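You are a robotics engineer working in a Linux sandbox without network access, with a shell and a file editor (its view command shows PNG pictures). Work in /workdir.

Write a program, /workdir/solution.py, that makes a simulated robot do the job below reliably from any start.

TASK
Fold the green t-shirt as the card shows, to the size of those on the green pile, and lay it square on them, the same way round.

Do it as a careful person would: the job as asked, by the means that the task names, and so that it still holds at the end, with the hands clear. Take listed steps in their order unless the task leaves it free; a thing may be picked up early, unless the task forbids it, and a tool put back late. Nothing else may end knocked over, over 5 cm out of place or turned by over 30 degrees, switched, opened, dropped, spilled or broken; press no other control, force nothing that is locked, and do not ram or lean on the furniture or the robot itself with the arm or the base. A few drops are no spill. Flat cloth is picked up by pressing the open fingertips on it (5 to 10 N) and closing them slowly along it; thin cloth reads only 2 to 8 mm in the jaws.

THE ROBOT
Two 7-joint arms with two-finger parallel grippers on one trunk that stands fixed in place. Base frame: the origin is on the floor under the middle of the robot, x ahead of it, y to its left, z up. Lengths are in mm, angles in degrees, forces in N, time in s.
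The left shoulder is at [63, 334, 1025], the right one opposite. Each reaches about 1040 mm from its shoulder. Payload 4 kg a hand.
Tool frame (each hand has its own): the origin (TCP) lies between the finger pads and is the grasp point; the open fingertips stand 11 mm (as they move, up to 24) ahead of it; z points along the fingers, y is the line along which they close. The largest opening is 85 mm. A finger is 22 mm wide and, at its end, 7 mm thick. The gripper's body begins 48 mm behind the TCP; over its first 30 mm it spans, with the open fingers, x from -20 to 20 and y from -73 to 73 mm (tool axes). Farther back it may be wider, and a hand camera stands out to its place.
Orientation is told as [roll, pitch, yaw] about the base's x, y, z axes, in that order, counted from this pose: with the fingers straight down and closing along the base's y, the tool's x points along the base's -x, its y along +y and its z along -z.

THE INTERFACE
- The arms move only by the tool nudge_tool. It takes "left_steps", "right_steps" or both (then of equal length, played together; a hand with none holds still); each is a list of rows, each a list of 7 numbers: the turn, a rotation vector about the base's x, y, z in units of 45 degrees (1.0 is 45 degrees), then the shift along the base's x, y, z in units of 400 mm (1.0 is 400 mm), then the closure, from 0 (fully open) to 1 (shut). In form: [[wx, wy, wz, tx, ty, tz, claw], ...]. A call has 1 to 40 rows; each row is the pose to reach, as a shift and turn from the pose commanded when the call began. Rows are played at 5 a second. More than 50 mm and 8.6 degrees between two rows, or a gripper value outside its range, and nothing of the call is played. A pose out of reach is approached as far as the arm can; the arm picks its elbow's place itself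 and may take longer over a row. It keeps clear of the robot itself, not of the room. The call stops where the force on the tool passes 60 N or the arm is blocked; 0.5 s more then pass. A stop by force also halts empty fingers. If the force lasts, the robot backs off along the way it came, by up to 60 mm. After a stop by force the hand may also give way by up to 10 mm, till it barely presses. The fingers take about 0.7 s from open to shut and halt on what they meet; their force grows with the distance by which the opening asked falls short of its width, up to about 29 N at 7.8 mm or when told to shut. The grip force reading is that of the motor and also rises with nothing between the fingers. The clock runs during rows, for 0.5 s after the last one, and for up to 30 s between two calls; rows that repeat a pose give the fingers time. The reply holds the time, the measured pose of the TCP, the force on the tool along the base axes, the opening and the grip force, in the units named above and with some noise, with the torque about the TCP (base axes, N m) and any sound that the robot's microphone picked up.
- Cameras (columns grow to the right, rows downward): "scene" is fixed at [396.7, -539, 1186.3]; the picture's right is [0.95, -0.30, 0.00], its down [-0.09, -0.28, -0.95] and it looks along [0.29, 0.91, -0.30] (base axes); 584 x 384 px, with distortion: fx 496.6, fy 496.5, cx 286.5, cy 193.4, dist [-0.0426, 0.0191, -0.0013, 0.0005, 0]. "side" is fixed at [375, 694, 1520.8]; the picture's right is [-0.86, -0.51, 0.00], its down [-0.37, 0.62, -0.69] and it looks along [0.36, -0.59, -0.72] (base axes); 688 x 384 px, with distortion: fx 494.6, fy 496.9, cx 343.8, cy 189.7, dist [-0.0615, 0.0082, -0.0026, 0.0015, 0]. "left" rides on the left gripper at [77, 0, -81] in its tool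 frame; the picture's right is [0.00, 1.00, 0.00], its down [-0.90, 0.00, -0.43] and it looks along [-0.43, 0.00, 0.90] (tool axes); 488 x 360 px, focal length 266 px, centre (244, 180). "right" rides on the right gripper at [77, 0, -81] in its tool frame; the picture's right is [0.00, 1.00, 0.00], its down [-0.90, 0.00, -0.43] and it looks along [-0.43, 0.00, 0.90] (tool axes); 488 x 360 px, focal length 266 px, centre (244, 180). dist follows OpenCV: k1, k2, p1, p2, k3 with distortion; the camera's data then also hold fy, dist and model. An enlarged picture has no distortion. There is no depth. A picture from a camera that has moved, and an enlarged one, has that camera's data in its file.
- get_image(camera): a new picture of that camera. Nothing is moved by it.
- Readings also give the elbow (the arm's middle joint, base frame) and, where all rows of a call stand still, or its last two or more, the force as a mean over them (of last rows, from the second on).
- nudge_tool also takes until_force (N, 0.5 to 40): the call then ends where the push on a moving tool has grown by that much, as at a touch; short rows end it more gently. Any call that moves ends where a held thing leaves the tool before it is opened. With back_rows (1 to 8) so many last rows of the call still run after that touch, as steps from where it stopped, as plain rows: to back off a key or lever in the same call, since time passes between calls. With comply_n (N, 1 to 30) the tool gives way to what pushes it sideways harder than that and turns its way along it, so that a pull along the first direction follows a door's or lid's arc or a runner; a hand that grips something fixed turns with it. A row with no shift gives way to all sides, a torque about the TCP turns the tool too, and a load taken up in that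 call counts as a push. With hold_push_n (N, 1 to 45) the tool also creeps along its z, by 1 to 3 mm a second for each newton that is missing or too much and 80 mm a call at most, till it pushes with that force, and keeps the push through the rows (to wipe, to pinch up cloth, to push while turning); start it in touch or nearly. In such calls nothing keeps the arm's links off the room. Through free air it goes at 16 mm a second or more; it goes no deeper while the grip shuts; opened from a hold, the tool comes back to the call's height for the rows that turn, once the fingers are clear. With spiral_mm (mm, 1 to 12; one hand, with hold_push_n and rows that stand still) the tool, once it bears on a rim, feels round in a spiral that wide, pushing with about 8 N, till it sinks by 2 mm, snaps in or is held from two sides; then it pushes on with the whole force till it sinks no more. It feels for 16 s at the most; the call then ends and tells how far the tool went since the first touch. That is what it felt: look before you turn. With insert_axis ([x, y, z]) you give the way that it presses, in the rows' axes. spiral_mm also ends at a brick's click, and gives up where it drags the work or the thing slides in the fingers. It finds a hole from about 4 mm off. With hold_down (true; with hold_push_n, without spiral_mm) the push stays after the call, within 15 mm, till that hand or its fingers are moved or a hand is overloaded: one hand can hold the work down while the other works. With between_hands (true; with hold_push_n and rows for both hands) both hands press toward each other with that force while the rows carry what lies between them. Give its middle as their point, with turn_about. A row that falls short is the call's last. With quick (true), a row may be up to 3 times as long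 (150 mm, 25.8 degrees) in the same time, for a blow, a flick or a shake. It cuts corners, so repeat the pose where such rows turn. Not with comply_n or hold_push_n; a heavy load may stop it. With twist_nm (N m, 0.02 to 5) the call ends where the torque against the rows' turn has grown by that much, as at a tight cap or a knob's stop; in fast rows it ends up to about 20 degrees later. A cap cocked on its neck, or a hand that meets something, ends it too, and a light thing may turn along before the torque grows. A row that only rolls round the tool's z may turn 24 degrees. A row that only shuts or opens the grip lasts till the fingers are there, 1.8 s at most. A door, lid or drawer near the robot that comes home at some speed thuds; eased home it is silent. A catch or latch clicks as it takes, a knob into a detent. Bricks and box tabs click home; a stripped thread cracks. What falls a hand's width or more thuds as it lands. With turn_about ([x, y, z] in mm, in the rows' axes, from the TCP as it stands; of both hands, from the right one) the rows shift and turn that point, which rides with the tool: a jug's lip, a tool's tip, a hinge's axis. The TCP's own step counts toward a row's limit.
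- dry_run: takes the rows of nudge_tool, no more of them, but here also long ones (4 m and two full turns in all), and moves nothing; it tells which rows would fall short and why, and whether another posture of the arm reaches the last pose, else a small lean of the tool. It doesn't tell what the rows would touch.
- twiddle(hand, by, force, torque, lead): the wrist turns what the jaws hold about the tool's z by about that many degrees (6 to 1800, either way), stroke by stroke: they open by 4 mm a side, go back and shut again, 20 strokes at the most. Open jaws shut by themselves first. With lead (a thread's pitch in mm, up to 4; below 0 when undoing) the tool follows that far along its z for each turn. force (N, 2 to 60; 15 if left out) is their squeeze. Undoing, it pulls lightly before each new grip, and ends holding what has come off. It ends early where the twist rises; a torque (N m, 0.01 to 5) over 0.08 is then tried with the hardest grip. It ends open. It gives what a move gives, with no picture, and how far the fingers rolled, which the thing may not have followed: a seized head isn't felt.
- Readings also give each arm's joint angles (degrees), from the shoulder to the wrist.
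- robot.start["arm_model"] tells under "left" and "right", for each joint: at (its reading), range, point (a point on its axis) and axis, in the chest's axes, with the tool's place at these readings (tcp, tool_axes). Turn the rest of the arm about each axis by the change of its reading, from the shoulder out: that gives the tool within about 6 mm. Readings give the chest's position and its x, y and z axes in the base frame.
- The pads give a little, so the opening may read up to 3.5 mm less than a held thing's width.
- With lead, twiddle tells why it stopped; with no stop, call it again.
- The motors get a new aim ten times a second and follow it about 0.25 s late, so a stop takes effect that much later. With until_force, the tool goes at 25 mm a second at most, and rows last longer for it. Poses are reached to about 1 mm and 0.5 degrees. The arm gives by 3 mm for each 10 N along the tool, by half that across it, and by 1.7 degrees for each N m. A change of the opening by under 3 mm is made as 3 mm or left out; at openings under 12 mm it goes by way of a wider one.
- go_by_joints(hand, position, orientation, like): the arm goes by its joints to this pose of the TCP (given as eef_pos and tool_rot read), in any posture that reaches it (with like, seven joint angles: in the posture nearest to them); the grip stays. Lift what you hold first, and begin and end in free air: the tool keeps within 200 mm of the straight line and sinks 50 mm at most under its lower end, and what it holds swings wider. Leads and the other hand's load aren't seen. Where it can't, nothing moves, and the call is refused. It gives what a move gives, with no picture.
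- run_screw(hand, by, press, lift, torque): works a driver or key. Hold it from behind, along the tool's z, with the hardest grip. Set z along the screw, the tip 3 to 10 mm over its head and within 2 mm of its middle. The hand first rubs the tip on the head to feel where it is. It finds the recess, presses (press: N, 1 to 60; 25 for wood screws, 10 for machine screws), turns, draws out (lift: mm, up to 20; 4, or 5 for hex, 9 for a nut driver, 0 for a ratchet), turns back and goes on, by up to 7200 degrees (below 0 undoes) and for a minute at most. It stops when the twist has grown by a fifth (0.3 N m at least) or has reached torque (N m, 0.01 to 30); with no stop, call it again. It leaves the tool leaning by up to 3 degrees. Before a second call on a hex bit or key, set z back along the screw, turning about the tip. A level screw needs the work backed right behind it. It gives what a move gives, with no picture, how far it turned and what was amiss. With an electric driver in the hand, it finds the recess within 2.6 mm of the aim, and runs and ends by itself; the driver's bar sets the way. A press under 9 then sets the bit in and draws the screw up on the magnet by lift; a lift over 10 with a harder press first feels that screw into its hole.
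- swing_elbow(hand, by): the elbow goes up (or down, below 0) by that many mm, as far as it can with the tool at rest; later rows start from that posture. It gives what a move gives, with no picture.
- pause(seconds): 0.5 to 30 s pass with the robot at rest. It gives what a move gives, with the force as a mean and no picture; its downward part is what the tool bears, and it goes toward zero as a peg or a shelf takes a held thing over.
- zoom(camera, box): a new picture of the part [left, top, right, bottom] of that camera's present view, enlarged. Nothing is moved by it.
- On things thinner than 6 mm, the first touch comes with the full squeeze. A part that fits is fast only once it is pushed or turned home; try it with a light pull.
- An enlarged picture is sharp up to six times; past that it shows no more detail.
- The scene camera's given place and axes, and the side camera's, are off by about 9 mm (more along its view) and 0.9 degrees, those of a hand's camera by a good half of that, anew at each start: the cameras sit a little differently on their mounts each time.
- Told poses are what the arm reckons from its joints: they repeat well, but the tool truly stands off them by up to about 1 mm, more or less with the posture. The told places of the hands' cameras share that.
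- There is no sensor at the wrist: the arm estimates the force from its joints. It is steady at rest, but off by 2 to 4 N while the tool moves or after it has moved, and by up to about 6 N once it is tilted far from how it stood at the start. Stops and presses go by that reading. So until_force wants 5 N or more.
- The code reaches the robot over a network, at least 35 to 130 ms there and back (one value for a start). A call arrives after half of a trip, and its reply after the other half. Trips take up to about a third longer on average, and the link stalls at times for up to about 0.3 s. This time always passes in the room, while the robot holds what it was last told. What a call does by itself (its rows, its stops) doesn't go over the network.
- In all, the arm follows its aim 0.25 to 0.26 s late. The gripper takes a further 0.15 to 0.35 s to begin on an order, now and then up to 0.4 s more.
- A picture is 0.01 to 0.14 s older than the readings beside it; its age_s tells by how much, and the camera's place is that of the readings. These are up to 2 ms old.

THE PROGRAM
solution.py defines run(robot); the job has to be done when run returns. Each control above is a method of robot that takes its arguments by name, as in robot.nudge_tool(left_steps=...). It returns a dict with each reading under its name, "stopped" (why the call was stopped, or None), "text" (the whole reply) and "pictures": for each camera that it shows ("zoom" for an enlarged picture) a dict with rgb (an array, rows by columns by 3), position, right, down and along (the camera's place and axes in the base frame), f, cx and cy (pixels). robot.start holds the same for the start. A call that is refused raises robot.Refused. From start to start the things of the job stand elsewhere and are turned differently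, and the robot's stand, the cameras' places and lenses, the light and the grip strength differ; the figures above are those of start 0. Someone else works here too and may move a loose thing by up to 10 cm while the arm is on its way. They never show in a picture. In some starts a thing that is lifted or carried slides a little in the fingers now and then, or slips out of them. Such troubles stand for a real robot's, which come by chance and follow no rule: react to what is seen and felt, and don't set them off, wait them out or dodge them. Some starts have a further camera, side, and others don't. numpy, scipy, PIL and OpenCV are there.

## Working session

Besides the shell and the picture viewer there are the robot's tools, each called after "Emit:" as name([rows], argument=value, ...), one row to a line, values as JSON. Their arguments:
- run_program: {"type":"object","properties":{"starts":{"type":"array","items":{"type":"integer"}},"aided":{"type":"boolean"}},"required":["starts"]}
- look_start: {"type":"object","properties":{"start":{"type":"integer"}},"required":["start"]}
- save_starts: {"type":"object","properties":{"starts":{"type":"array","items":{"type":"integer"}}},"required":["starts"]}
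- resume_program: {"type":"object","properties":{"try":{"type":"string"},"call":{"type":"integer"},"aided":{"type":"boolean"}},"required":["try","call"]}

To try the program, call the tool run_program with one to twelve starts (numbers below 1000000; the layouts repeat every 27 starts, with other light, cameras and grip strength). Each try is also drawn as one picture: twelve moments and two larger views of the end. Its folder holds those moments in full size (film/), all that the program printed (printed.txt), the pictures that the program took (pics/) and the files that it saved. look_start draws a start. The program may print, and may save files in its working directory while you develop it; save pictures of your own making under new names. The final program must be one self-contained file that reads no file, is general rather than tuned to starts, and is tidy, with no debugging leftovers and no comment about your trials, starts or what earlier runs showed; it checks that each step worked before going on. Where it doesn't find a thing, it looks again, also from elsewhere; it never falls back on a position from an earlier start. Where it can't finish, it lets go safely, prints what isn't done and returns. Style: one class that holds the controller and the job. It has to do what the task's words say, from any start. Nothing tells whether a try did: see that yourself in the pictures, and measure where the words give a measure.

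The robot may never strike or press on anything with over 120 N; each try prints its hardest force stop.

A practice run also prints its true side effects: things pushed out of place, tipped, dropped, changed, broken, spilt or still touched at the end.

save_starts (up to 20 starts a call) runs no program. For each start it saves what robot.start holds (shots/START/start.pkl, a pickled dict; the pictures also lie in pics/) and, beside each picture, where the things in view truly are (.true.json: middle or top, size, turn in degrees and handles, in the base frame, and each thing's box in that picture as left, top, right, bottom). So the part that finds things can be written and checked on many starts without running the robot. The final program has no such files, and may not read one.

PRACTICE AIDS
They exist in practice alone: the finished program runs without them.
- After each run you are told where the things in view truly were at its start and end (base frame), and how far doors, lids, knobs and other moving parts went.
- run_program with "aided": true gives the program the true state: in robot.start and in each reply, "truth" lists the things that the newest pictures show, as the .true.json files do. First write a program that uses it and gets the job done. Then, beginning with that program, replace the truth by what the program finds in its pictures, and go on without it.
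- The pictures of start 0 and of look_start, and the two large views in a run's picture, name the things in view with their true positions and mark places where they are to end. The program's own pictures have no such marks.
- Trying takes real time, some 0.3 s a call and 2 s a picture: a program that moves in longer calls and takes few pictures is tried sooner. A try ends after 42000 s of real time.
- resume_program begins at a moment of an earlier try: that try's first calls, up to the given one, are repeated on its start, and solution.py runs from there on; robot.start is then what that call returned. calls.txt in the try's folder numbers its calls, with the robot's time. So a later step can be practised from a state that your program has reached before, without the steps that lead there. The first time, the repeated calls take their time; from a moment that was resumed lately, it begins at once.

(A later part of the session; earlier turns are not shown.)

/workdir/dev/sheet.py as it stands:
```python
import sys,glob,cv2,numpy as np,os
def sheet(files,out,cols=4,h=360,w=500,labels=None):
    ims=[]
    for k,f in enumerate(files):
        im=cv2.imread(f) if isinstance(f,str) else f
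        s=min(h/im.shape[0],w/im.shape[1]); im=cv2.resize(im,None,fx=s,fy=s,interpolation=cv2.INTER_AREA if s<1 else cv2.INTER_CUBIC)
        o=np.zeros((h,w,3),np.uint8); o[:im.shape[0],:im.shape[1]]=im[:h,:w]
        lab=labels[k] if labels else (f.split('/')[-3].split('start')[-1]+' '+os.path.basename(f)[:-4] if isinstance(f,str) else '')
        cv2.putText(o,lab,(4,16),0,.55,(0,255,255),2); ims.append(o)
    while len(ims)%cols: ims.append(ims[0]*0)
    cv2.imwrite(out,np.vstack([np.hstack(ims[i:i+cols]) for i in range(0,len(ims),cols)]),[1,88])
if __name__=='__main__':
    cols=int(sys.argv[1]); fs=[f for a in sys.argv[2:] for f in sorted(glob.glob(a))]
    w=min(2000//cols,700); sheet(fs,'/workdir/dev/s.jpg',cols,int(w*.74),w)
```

View /workdir/dev/a.jpg

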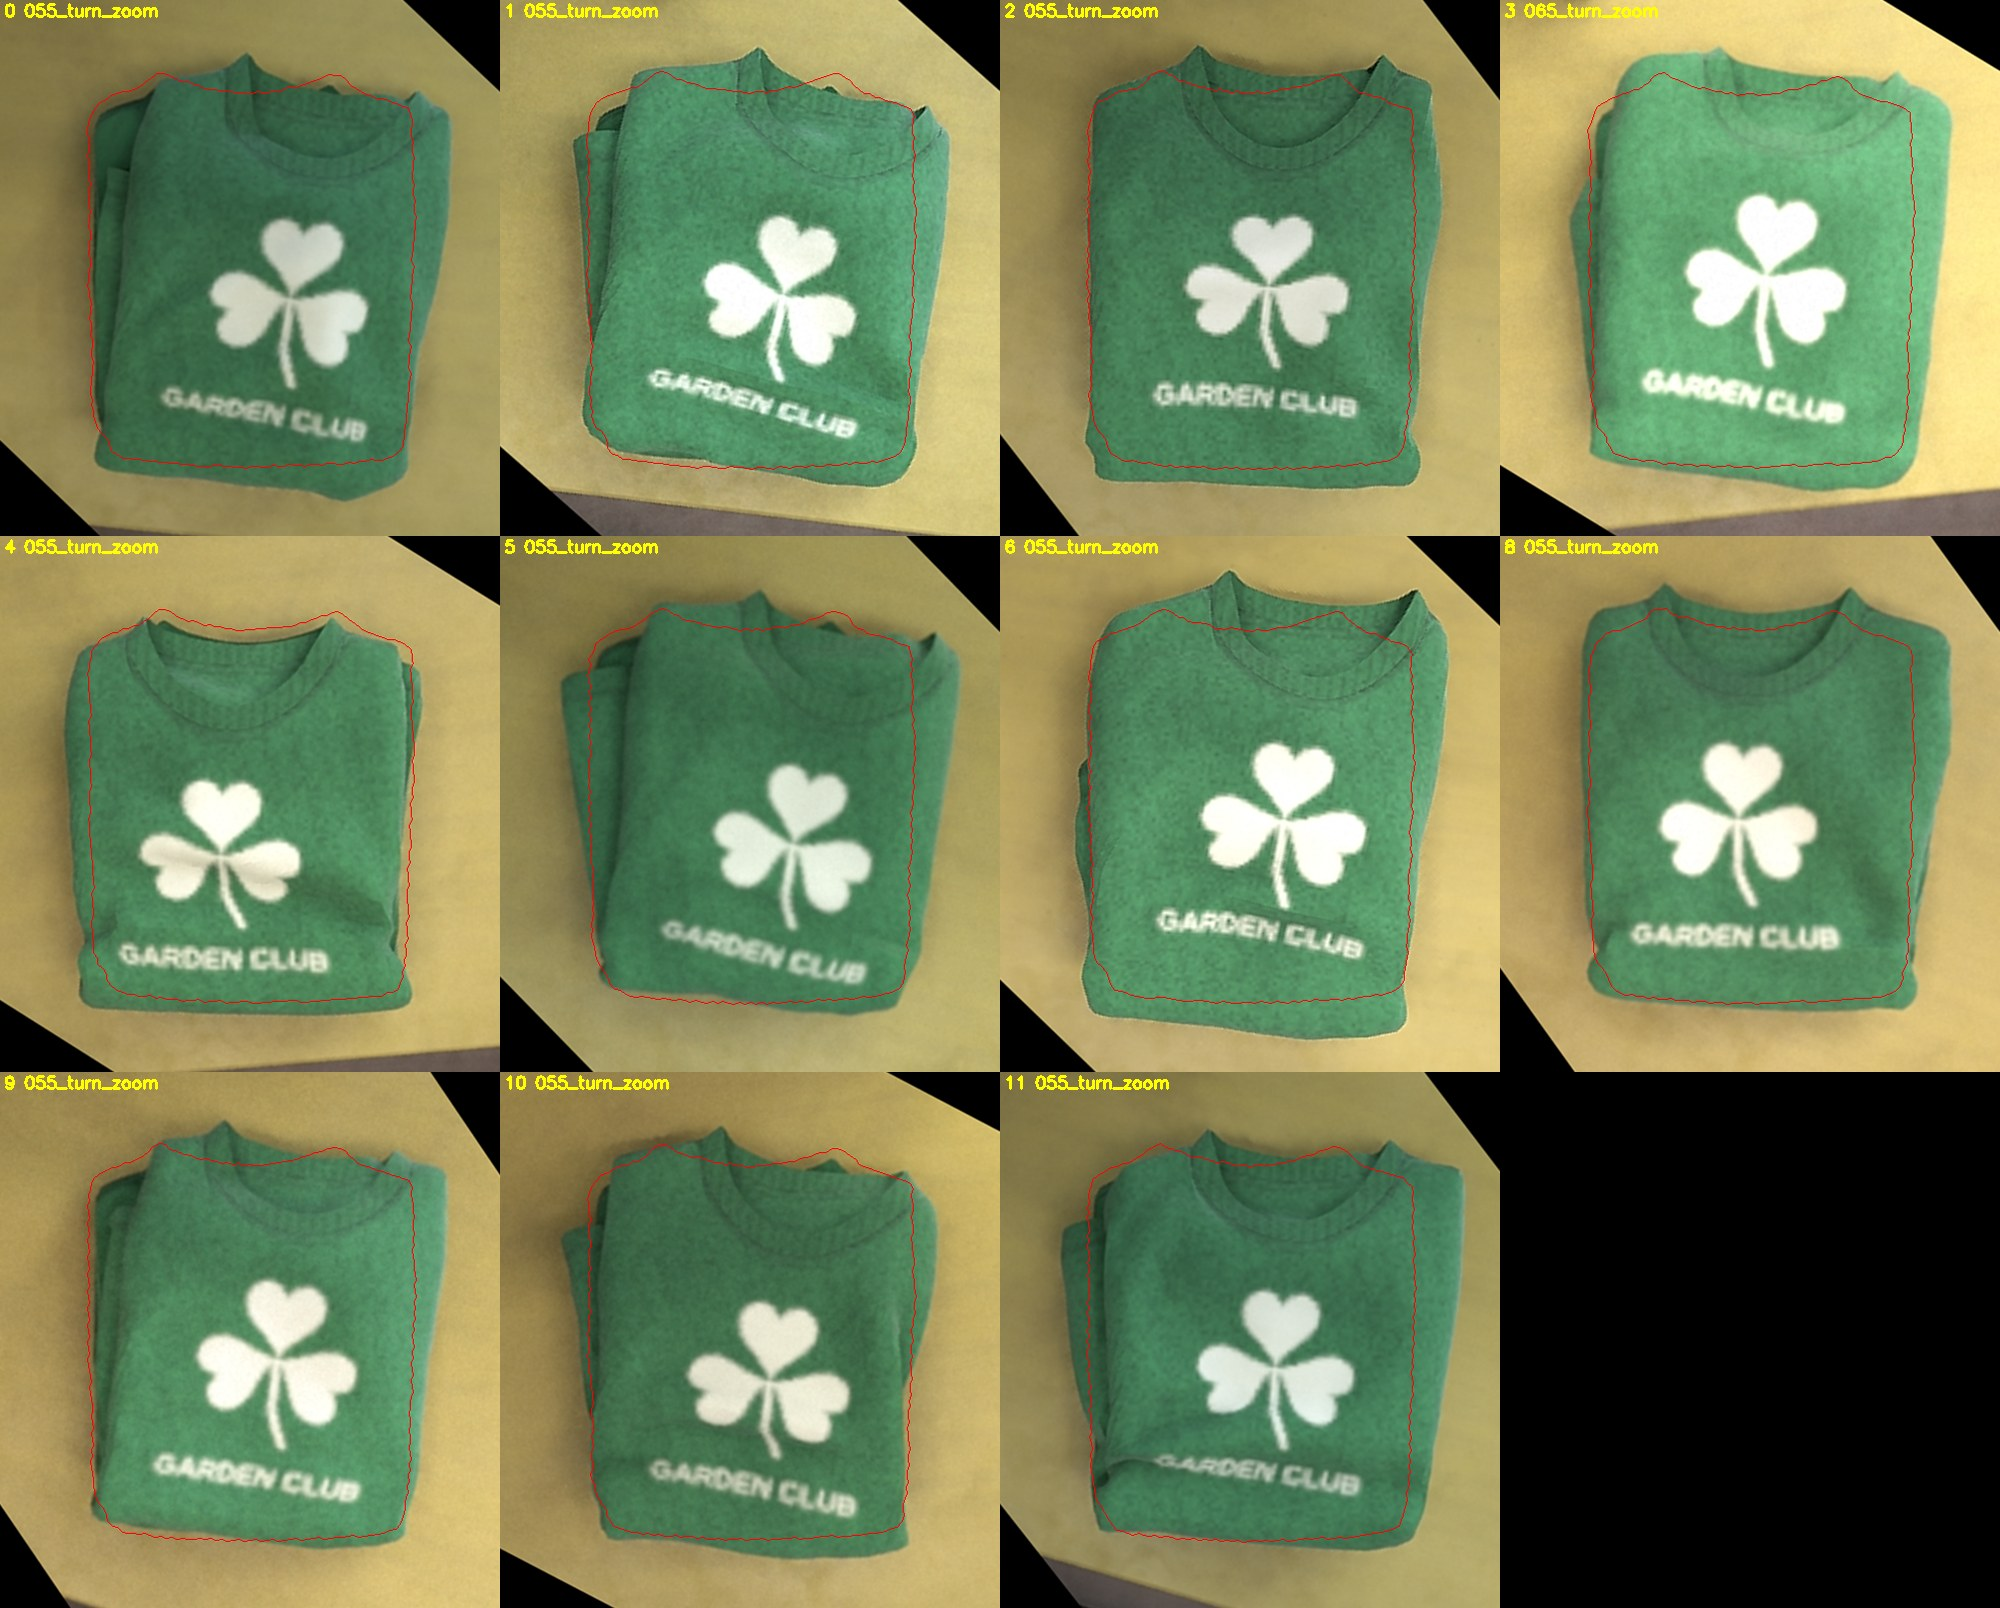

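View /workdir/dev/b.jpg

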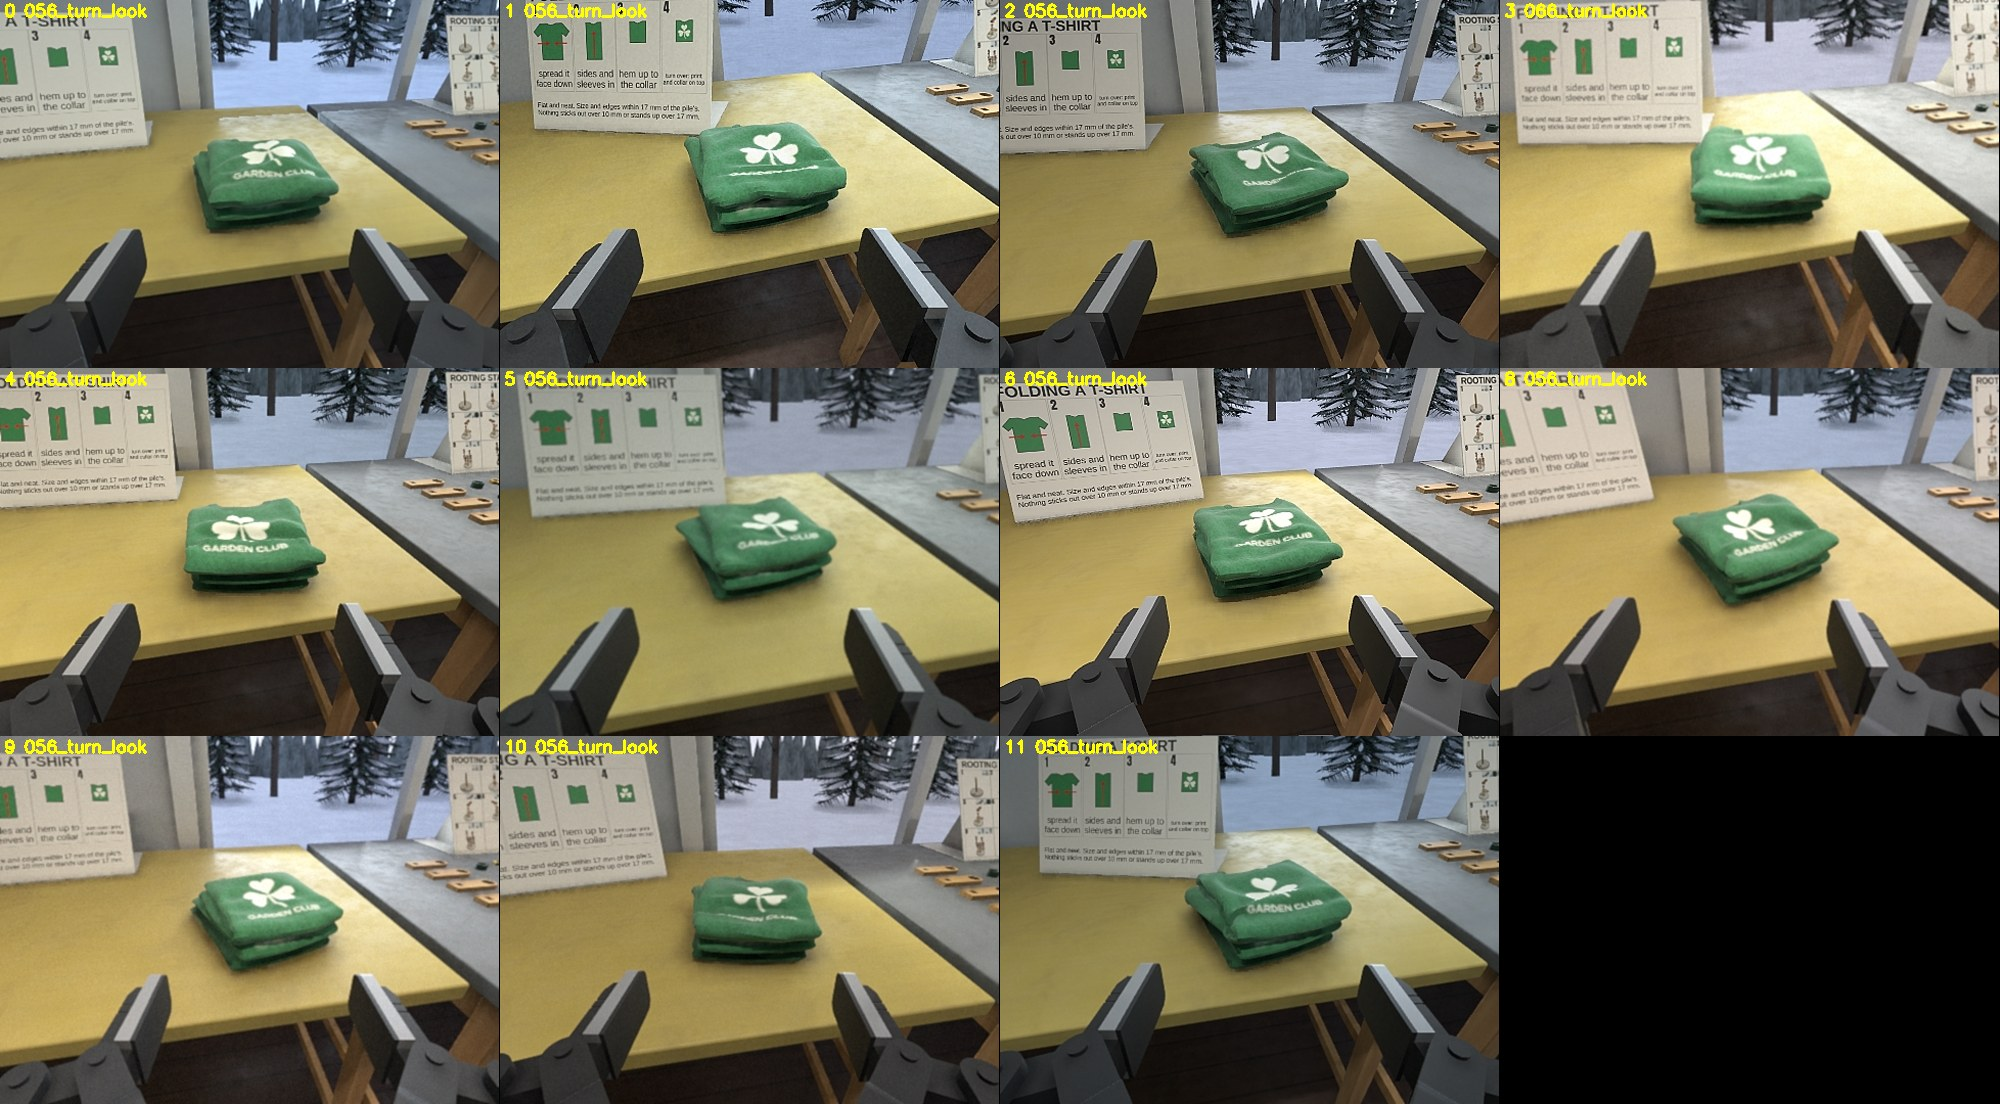

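```bash
cd /workdir; for k in 0 1 2 3 4 5 6 8 9 10 11; do echo == $k; grep -A12 "== fold_hem" runs/012_start$k/log.txt | grep -E "pinch|#" | sed -n '2p;4,7p' | sed -E 's/real=[0-9]+ //; s/j7=[-0-9.]+//g' | cut -c1-200; done; python3 dev/st.py 012 hem_end 1 4 raw; cp dev/s.jpg dev/a.jpg; python3 dev/st.py 012 hem_shut 1 4 raw; cp dev/s.jpg dev/b.jpg
```

```text
== 0
  pinch {'left': ([771.6, 280.5], 168), 'right': ([635.5, 297.0], 168)} (32,) {'thickness': 8, 'right_lean': 25}
  #86 t=178.8 l:[772.0, 281.5, 5.1, -11.9, 3.2, -0.7] F[0.3, 0.0, -0.7] o32.1  r:[635.7, 295.7, 3.6, 3.1, 46.9, 2.4] F[3.3, -1.5, 2.4] o32.1  
  #87 t=181.9 l:[777.9, 296.9, 2.6, -11.9, 3.5, -0.4] F[-1.6, 1.7, 6.8] o3.9  r:[644.0, 313.1, 3.1, 2.8, 47.5, 2.3] F[0.0, -4.8, 8.5] o5.7  
  #90 t=188.5 l:[750.2, 186.5, 148.4, -12.3, 5.2, -1.4] F[-0.4, 0.2, -0.3] o3.6  r:[618.4, 219.2, 156.8, -7.6, 25.7, 2.7] F[1.6, -1.3, -1.2] o3.3  
  #93 t=191.3 l:[775.1, 297.9, 18.8, -11.8, 1.8, -0.1] F[-0.4, 0.2, -0.3] o3.6  r:[643.8, 337.0, 20.9, -26.9, 36.6, 14.6] F[1.7, 0.1, -0.1] o3.3  
== 1
  pinch {'left': ([767.2, 288.9], 169), 'right': ([624.4, 309.0], 169)} (32,) {'thickness': 8, 'right_lean': 25}
  #86 t=208.5 l:[767.1, 288.3, 5.3, -11.3, 1.7, -0.5] F[0.0, 1.2, 2.1] o32.0  r:[624.7, 308.5, 4.4, 8.6, 41.7, 6.5] F[-1.2, 2.1, 1.0] o32.3  
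  #87 t=217.1 l:[769.0, 288.5, 4.1, -11.4, 2.0, -0.1] F[0.1, 1.4, 6.6] o3.3  r:[632.0, 311.2, 0.6, 8.8, 42.0, 6.8] F[-2.4, 3.4, 6.4] o4.3  
  #90 t=223.7 l:[745.9, 187.2, 152.0, -11.4, 4.4, -1.1] F[0.9, 0.4, 0.5] o3.3  r:[606.2, 217.8, 157.0, -6.1, 24.2, 3.6] F[-1.5, 2.2, 0.1] o4.3  
  #93 t=225.7 l:[768.4, 298.7, 19.0, -11.4, 1.1, -0.1] F[0.9, 1.0, 1.9] o3.3  r:[629.5, 335.0, 20.0, -31.1, 33.6, 14.2] F[-1.6, 1.6, 0.2] o4.0  
== 2
  pinch {'left': ([777.6, 294.5], 170), 'right': ([635.3, 307.7], 170)} (32,) {'thickness': 8, 'right_lean': 25}
  #86 t=187.2 l:[778.2, 294.7, 3.8, -10.0, 3.8, -0.4] F[-0.6, 1.5, 2.2] o31.6  r:[635.6, 306.8, 3.6, 9.3, 41.4, 6.7] F[0.7, -0.9, 2.3] o32.0  
  #87 t=189.8 l:[781.8, 308.8, 3.4, -10.3, 3.8, -0.3] F[-2.2, -1.1, 5.4] o2.7  r:[640.3, 323.3, 1.3, 9.4, 41.5, 6.9] F[-1.3, -1.8, 7.0] o4.3  
  #90 t=197.0 l:[758.8, 189.3, 144.5, -10.1, 6.1, -1.3] F[-1.0, -0.2, 0.2] o2.7  r:[618.4, 216.1, 154.5, -4.9, 24.3, 3.8] F[0.0, -1.6, 0.2] o3.9  
  #93 t=199.2 l:[777.0, 293.3, 19.7, -9.5, 2.8, -0.3] F[-1.4, 0.2, 2.3] o2.7  r:[639.1, 329.5, 18.9, -29.5, 33.8, 14.4] F[0.1, -0.4, 0.0] o3.9  
== 3
  pinch {'left': ([766.1, 292.3], 169), 'right': ([627.6, 309.0], 169)} (32,) {'thickness': 8, 'right_lean': 25}
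  #110 t=256.6 l:[766.6, 292.5, 4.1, -10.9, 1.8, -0.2] F[-1.5, -1.3, 0.0] o32.4  r:[627.9, 308.9, 4.2, 9.2, 41.4, 6.9] F[-0.8, 3.1, 1.9] o32.0  
  #111 t=260.2 l:[768.1, 293.3, 2.9, -11.0, 2.6, -0.4] F[-1.2, 0.2, 6.2] o3.2  r:[634.1, 312.1, 2.7, 9.3, 41.7, 7.1] F[-1.1, 2.0, 7.1] o3.6  
  #114 t=266.1 l:[744.7, 186.8, 146.3, -11.0, 3.6, -1.2] F[-0.9, -0.9, 0.7] o2.9  r:[610.4, 215.8, 153.0, -5.5, 24.2, 3.4] F[0.6, 2.1, 0.3] o3.6  
  #117 t=268.2 l:[766.8, 296.3, 19.3, -10.7, 0.7, 0.2] F[-2.5, 0.6, 0.3] o2.9  r:[632.1, 332.2, 21.5, -30.9, 33.1, 14.3] F[-0.3, 1.4, 1.6] o3.2  
== 4
  pinch {'left': ([764.1, 286.8], 168), 'right': ([618.4, 302.2], 168)} (32,) {'thickness': 8, 'right_lean': 25}
  #86 t=182.4 l:[764.9, 286.4, 4.2, -12.3, 0.7, -0.4] F[1.5, 0.3, 1.2] o32.4  r:[618.6, 301.9, 3.8, 3.0, 44.9, 2.4] F[2.9, 2.2, -1.5] o32.4  
  #87 t=185.5 l:[769.5, 302.1, 3.6, -12.4, 1.2, -0.3] F[0.7, 0.5, 6.1] o4.3  r:[628.7, 321.6, 2.7, 3.0, 45.7, 3.0] F[0.5, -0.2, 7.6] o6.8  
  #90 t=193.2 l:[741.2, 183.9, 146.8, -12.2, 3.1, -1.0] F[1.6, 1.1, -0.5] o4.3  r:[601.7, 218.4, 156.0, -8.1, 24.4, 0.9] F[1.8, 1.4, -1.8] o6.5  
  #93 t=195.2 l:[765.0, 291.7, 20.3, -12.5, 0.3, 0.1] F[0.6, 0.7, 1.6] o4.3  r:[626.7, 340.2, 22.2, -27.5, 35.3, 13.9] F[1.1, 1.1, -0.6] o6.5  
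== 5
  pinch {'left': ([758.0, 288.2], 168), 'right': ([621.7, 298.8], 168)} (32,) {'thickness': 8, 'right_lean': 25}
  #86 t=201.0 l:[757.4, 288.6, 4.0, -12.0, -0.1, -0.4] F[-0.2, 0.9, 0.7] o32.5  r:[621.4, 298.9, 4.1, 2.9, 44.0, 2.2] F[1.3, -1.8, 1.6] o31.9  
  #87 t=214.0 l:[759.5, 288.8, 3.5, -12.1, 0.5, -0.2] F[-0.1, 2.0, 6.1] o5.6  r:[632.0, 303.1, 1.8, 3.3, 44.4, 2.7] F[0.3, -1.4, 8.8] o3.7  
  #90 t=220.6 l:[735.0, 186.7, 148.0, -12.3, 2.0, -0.6] F[-0.1, 0.8, 0.0] o3.1  r:[605.3, 217.5, 159.2, -8.2, 24.9, 1.5] F[2.2, -1.4, -1.8] o3.1  
  #93 t=222.6 l:[760.1, 295.0, 20.4, -12.4, 0.1, 0.2] F[0.0, 1.1, 0.7] o3.1  r:[630.8, 342.6, 22.3, -27.4, 36.6, 14.5] F[1.5, -0.5, 2.1] o3.1  
== 6
  pinch {'left': ([767.0, 301.1], 168), 'right': ([628.0, 329.9], 168)} (32,) {'thickness': 8, 'right_lean': 25}
  #86 t=190.1 l:[767.4, 300.3, 5.6, -12.4, 1.9, -0.5] F[1.3, 0.7, 4.8] o32.4  r:[628.0, 329.7, 4.2, 13.7, 42.8, 10.4] F[0.6, 0.5, 0.7] o32.4  
  #87 t=192.7 l:[770.7, 314.6, 5.4, -12.5, 2.0, -0.4] F[0.1, -1.5, 5.8] o2.9  r:[633.8, 347.4, 2.5, 13.8, 43.0, 10.3] F[0.0, -0.4, 7.4] o4.8  
  #90 t=199.0 l:[742.0, 186.9, 148.7, -12.3, 3.2, -0.7] F[0.7, 1.1, 2.1] o2.9  r:[602.0, 215.2, 144.6, -5.5, 24.1, 6.0] F[0.7, 0.8, 0.0] o3.2  
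  #93 t=201.9 l:[764.1, 290.7, 18.3, -12.3, 0.5, -0.1] F[2.0, 0.0, 2.6] o2.9  r:[627.3, 321.8, 19.1, -38.6, 30.5, 13.0] F[0.4, 1.4, 1.4] o3.2  
== 8
  pinch {'left': ([782.6, 285.4], 171), 'right': ([640.4, 302.8], 171)} (32,) {'thickness': 8, 'right_lean': 25}
  #87 t=189.6 l:[783.0, 285.6, 4.5, -9.8, 5.1, -0.5] F[-4.2, 0.5, -1.7] o32.4  r:[641.1, 302.5, 4.7, 4.9, 47.3, 4.2] F[0.8, 0.8, -1.0] o32.4  
  #88 t=192.1 l:[787.9, 301.7, 3.3, -9.9, 5.5, -0.6] F[-2.1, 1.4, 6.0] o6.0  r:[649.2, 321.2, 3.2, 5.0, 47.7, 4.6] F[-2.5, -1.4, 6.7] o6.0  
  #91 t=199.1 l:[764.8, 190.1, 146.3, -9.3, 7.6, -2.0] F[-1.0, -0.4, -2.5] o4.4  r:[625.8, 214.2, 152.2, -5.7, 25.2, 2.8] F[1.5, 0.1, -2.1] o4.0  
  #94 t=201.1 l:[785.1, 300.2, 18.6, -9.0, 3.7, 0.0] F[-4.3, -0.2, -1.9] o4.4  r:[644.1, 329.6, 18.8, -23.5, 35.5, 14.2] F[1.2, -0.9, -1.9] o4.0  
== 9
  pinch {'left': ([768.8, 291.8], 169), 'right': ([633.9, 311.0], 169)} (32,) {'thickness': 8, 'right_lean': 25}
  #87 t=188.7 l:[768.9, 291.5, 4.3, -11.4, 1.9, -0.3] F[-0.4, -2.2, 0.5] o32.5  r:[634.5, 310.1, 3.8, 8.6, 43.3, 6.5] F[-1.2, -0.8, -0.5] o32.5  
  #88 t=197.4 l:[770.6, 292.7, 3.5, -11.2, 2.2, -0.3] F[-0.6, 0.6, 6.1] o8.1  r:[642.1, 313.8, 2.4, 8.5, 43.7, 6.7] F[-1.5, -1.1, 6.1] o4.5  
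  #91 t=204.4 l:[746.7, 186.7, 149.6, -11.5, 4.5, -1.2] F[-0.4, -1.8, 2.4] o4.5  r:[615.3, 215.5, 154.5, -5.4, 24.4, 3.5] F[-0.6, 0.1, -0.5] o4.5  
  #94 t=206.3 l:[770.9, 297.9, 21.6, -11.2, 1.6, 0.3] F[-1.8, -2.3, 1.0] o4.5  r:[638.3, 333.5, 21.0, -31.1, 34.1, 14.9] F[-0.1, 0.8, 1.5] o4.5  
== 10
  pinch {'left': ([770.9, 282.3], 167), 'right': ([629.4, 294.4], 167)} (32,) {'thickness': 8, 'right_lean': 25}
  #87 t=201.1 l:[770.9, 281.9, 3.5, -12.7, 3.2, -0.4] F[-0.9, 0.6, 0.3] o32.4  r:[630.0, 293.4, 3.9, 2.6, 45.0, 1.8] F[-0.1, -1.5, -0.4] o32.0  
  #88 t=203.7 l:[776.2, 297.0, 3.1, -12.7, 3.4, -0.8] F[-0.1, -1.7, 5.8] o4.3  r:[637.8, 311.6, 2.8, 2.7, 45.2, 2.5] F[-1.5, -2.0, 6.5] o4.3  
  #91 t=211.4 l:[748.4, 188.3, 150.2, -12.4, 4.6, -0.7] F[-0.2, 1.2, -0.4] o3.9  r:[612.9, 221.7, 163.3, -8.4, 26.2, 2.4] F[0.3, 0.4, -1.0] o4.3  
  #94 t=214.2 l:[774.4, 294.8, 18.2, -12.8, 2.1, -0.2] F[-0.7, 0.5, -0.7] o3.9  r:[641.2, 345.1, 20.2, -27.9, 37.3, 15.5] F[0.8, -1.0, 0.1] o3.9  
== 11
  pinch {'left': ([776.6, 293.7], 171), 'right': ([636.1, 307.6], 171)} (32,) {'thickness': 8, 'right_lean': 25}
  #87 t=194.0 l:[777.1, 294.4, 4.3, -9.3, 4.0, -1.0] F[1.3, -1.4, 1.8] o32.3  r:[636.9, 308.0, 4.1, 9.9, 41.5, 7.3] F[1.1, -4.0, 2.3] o32.3  
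  #88 t=203.3 l:[779.4, 293.9, 3.4, -9.3, 4.0, -0.8] F[-0.4, 0.4, 5.6] o3.5  r:[643.5, 311.5, 3.0, 9.6, 41.5, 7.8] F[1.2, -3.6, 8.6] o6.4  
  #91 t=209.8 l:[759.0, 189.0, 146.1, -9.4, 6.3, -1.3] F[1.2, 1.3, -0.4] o3.5  r:[621.5, 213.2, 154.2, -3.9, 24.3, 3.5] F[0.9, -2.2, -0.7] o3.8  
  #94 t=212.2 l:[777.1, 299.7, 19.3, -9.3, 2.8, -0.5] F[0.1, -0.9, 0.0] o3.5  r:[639.9, 330.3, 18.4, -28.0, 33.8, 14.6] F[1.6, -3.5, 3.6] o3.5  
```

View /workdir/dev/b.jpg

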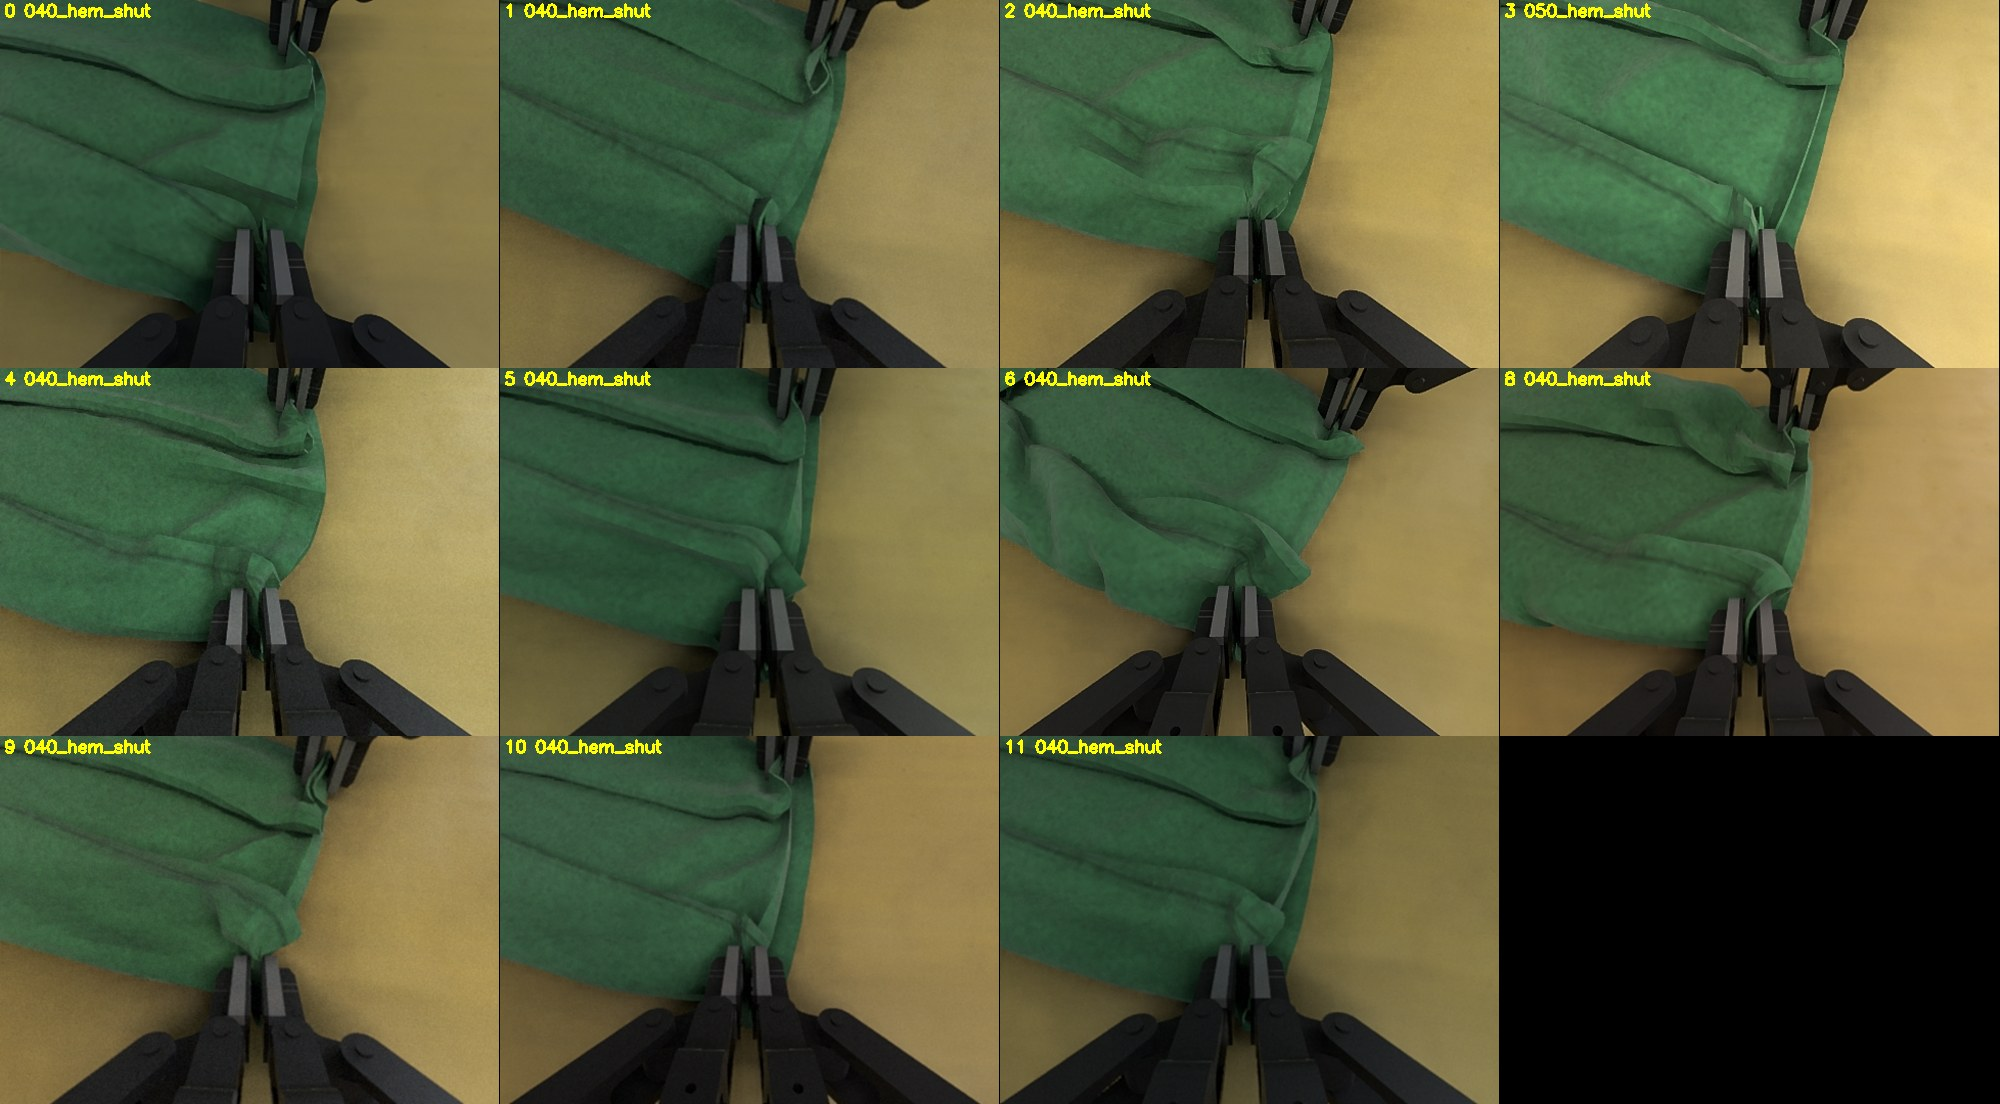

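View /workdir/dev/a.jpg

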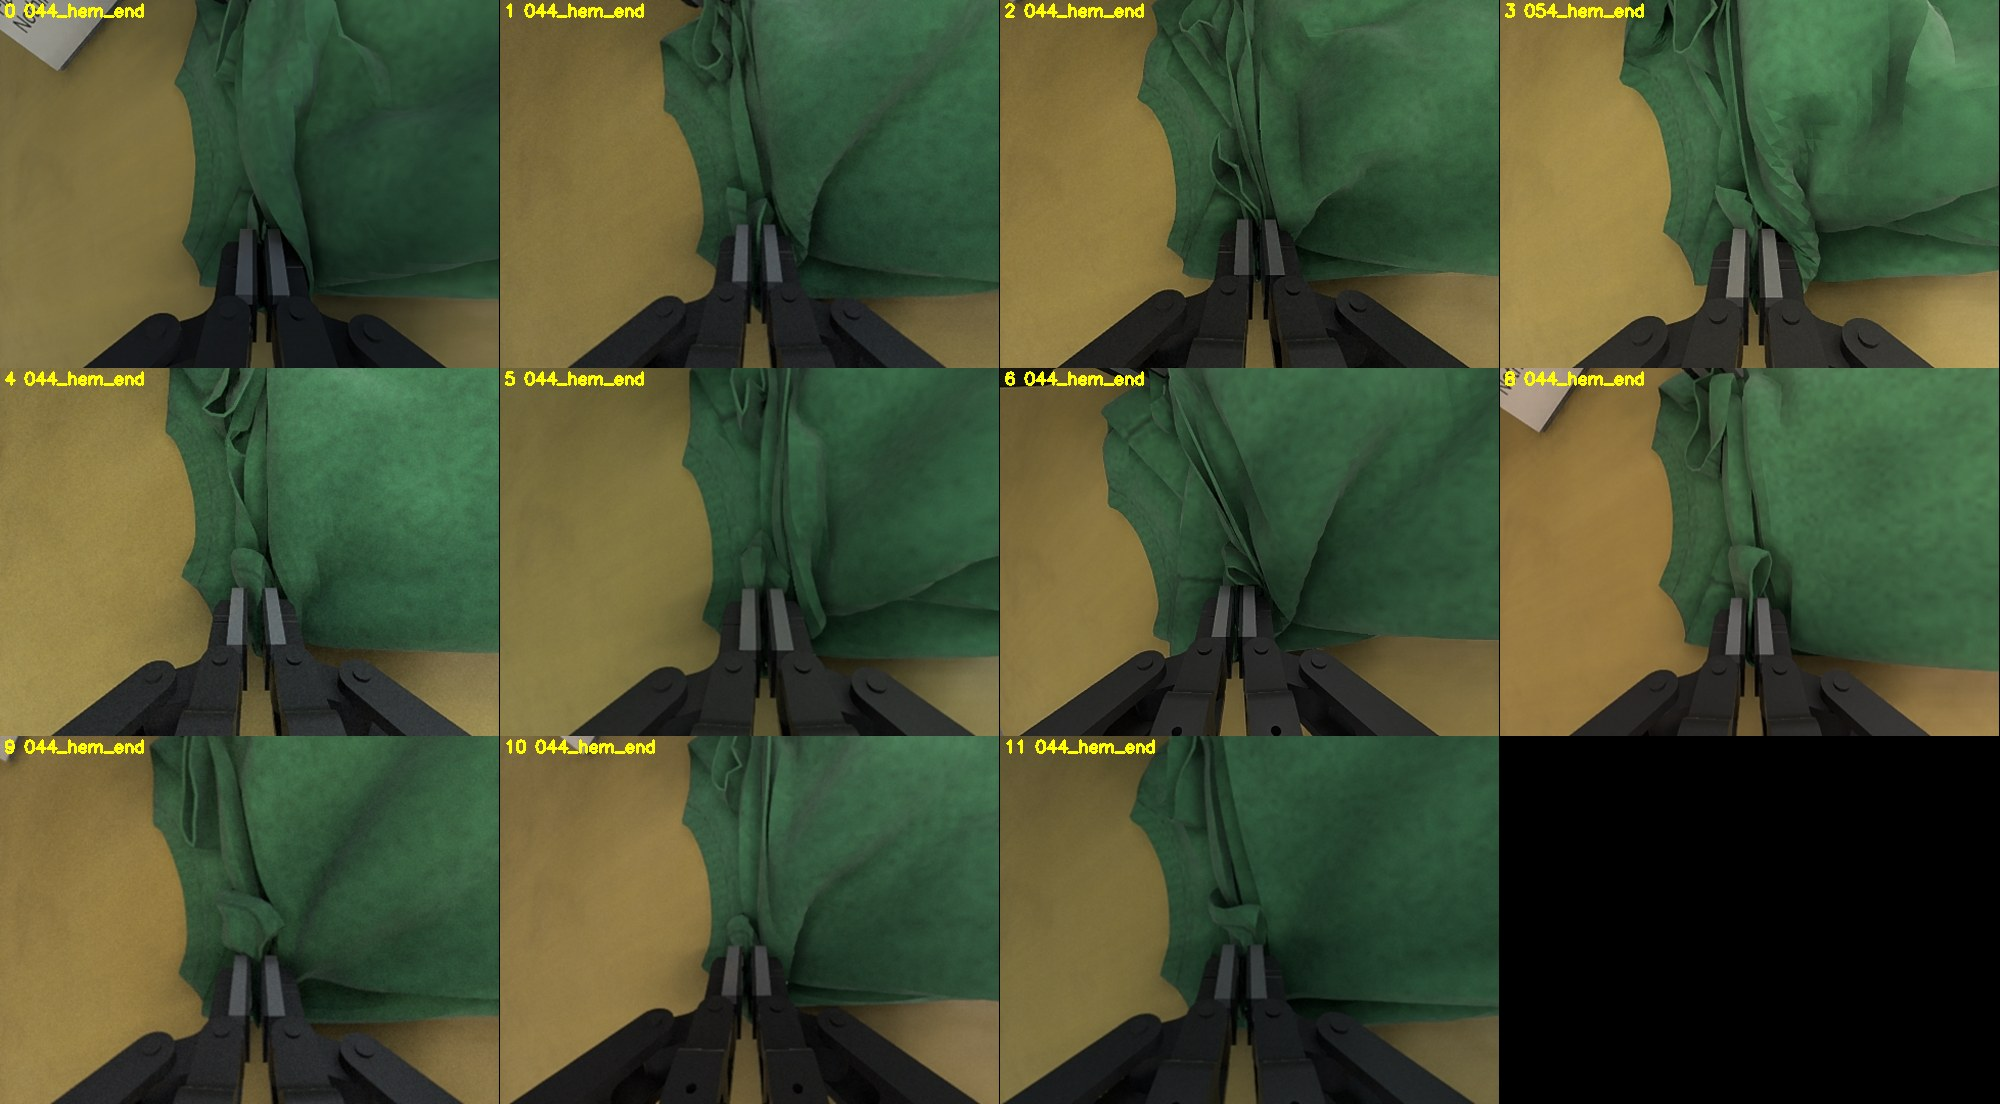

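```bash
cd /workdir
python3 dev/st.py 012 hem_glance 0 6 raw; cp dev/s.jpg dev/a.jpg; python3 dev/st.py 012 hem_shut 0 6 raw; cp dev/s.jpg dev/b.jpg;  python3 dev/st.py 012 hem_end 0 6 raw; python3 -c "
import cv2,numpy as np
cv2.imwrite('dev/c.jpg',np.vstack([cv2.imread('dev/'+n+'.jpg') for n in 'bas']))"
```

```text
(no output)
```

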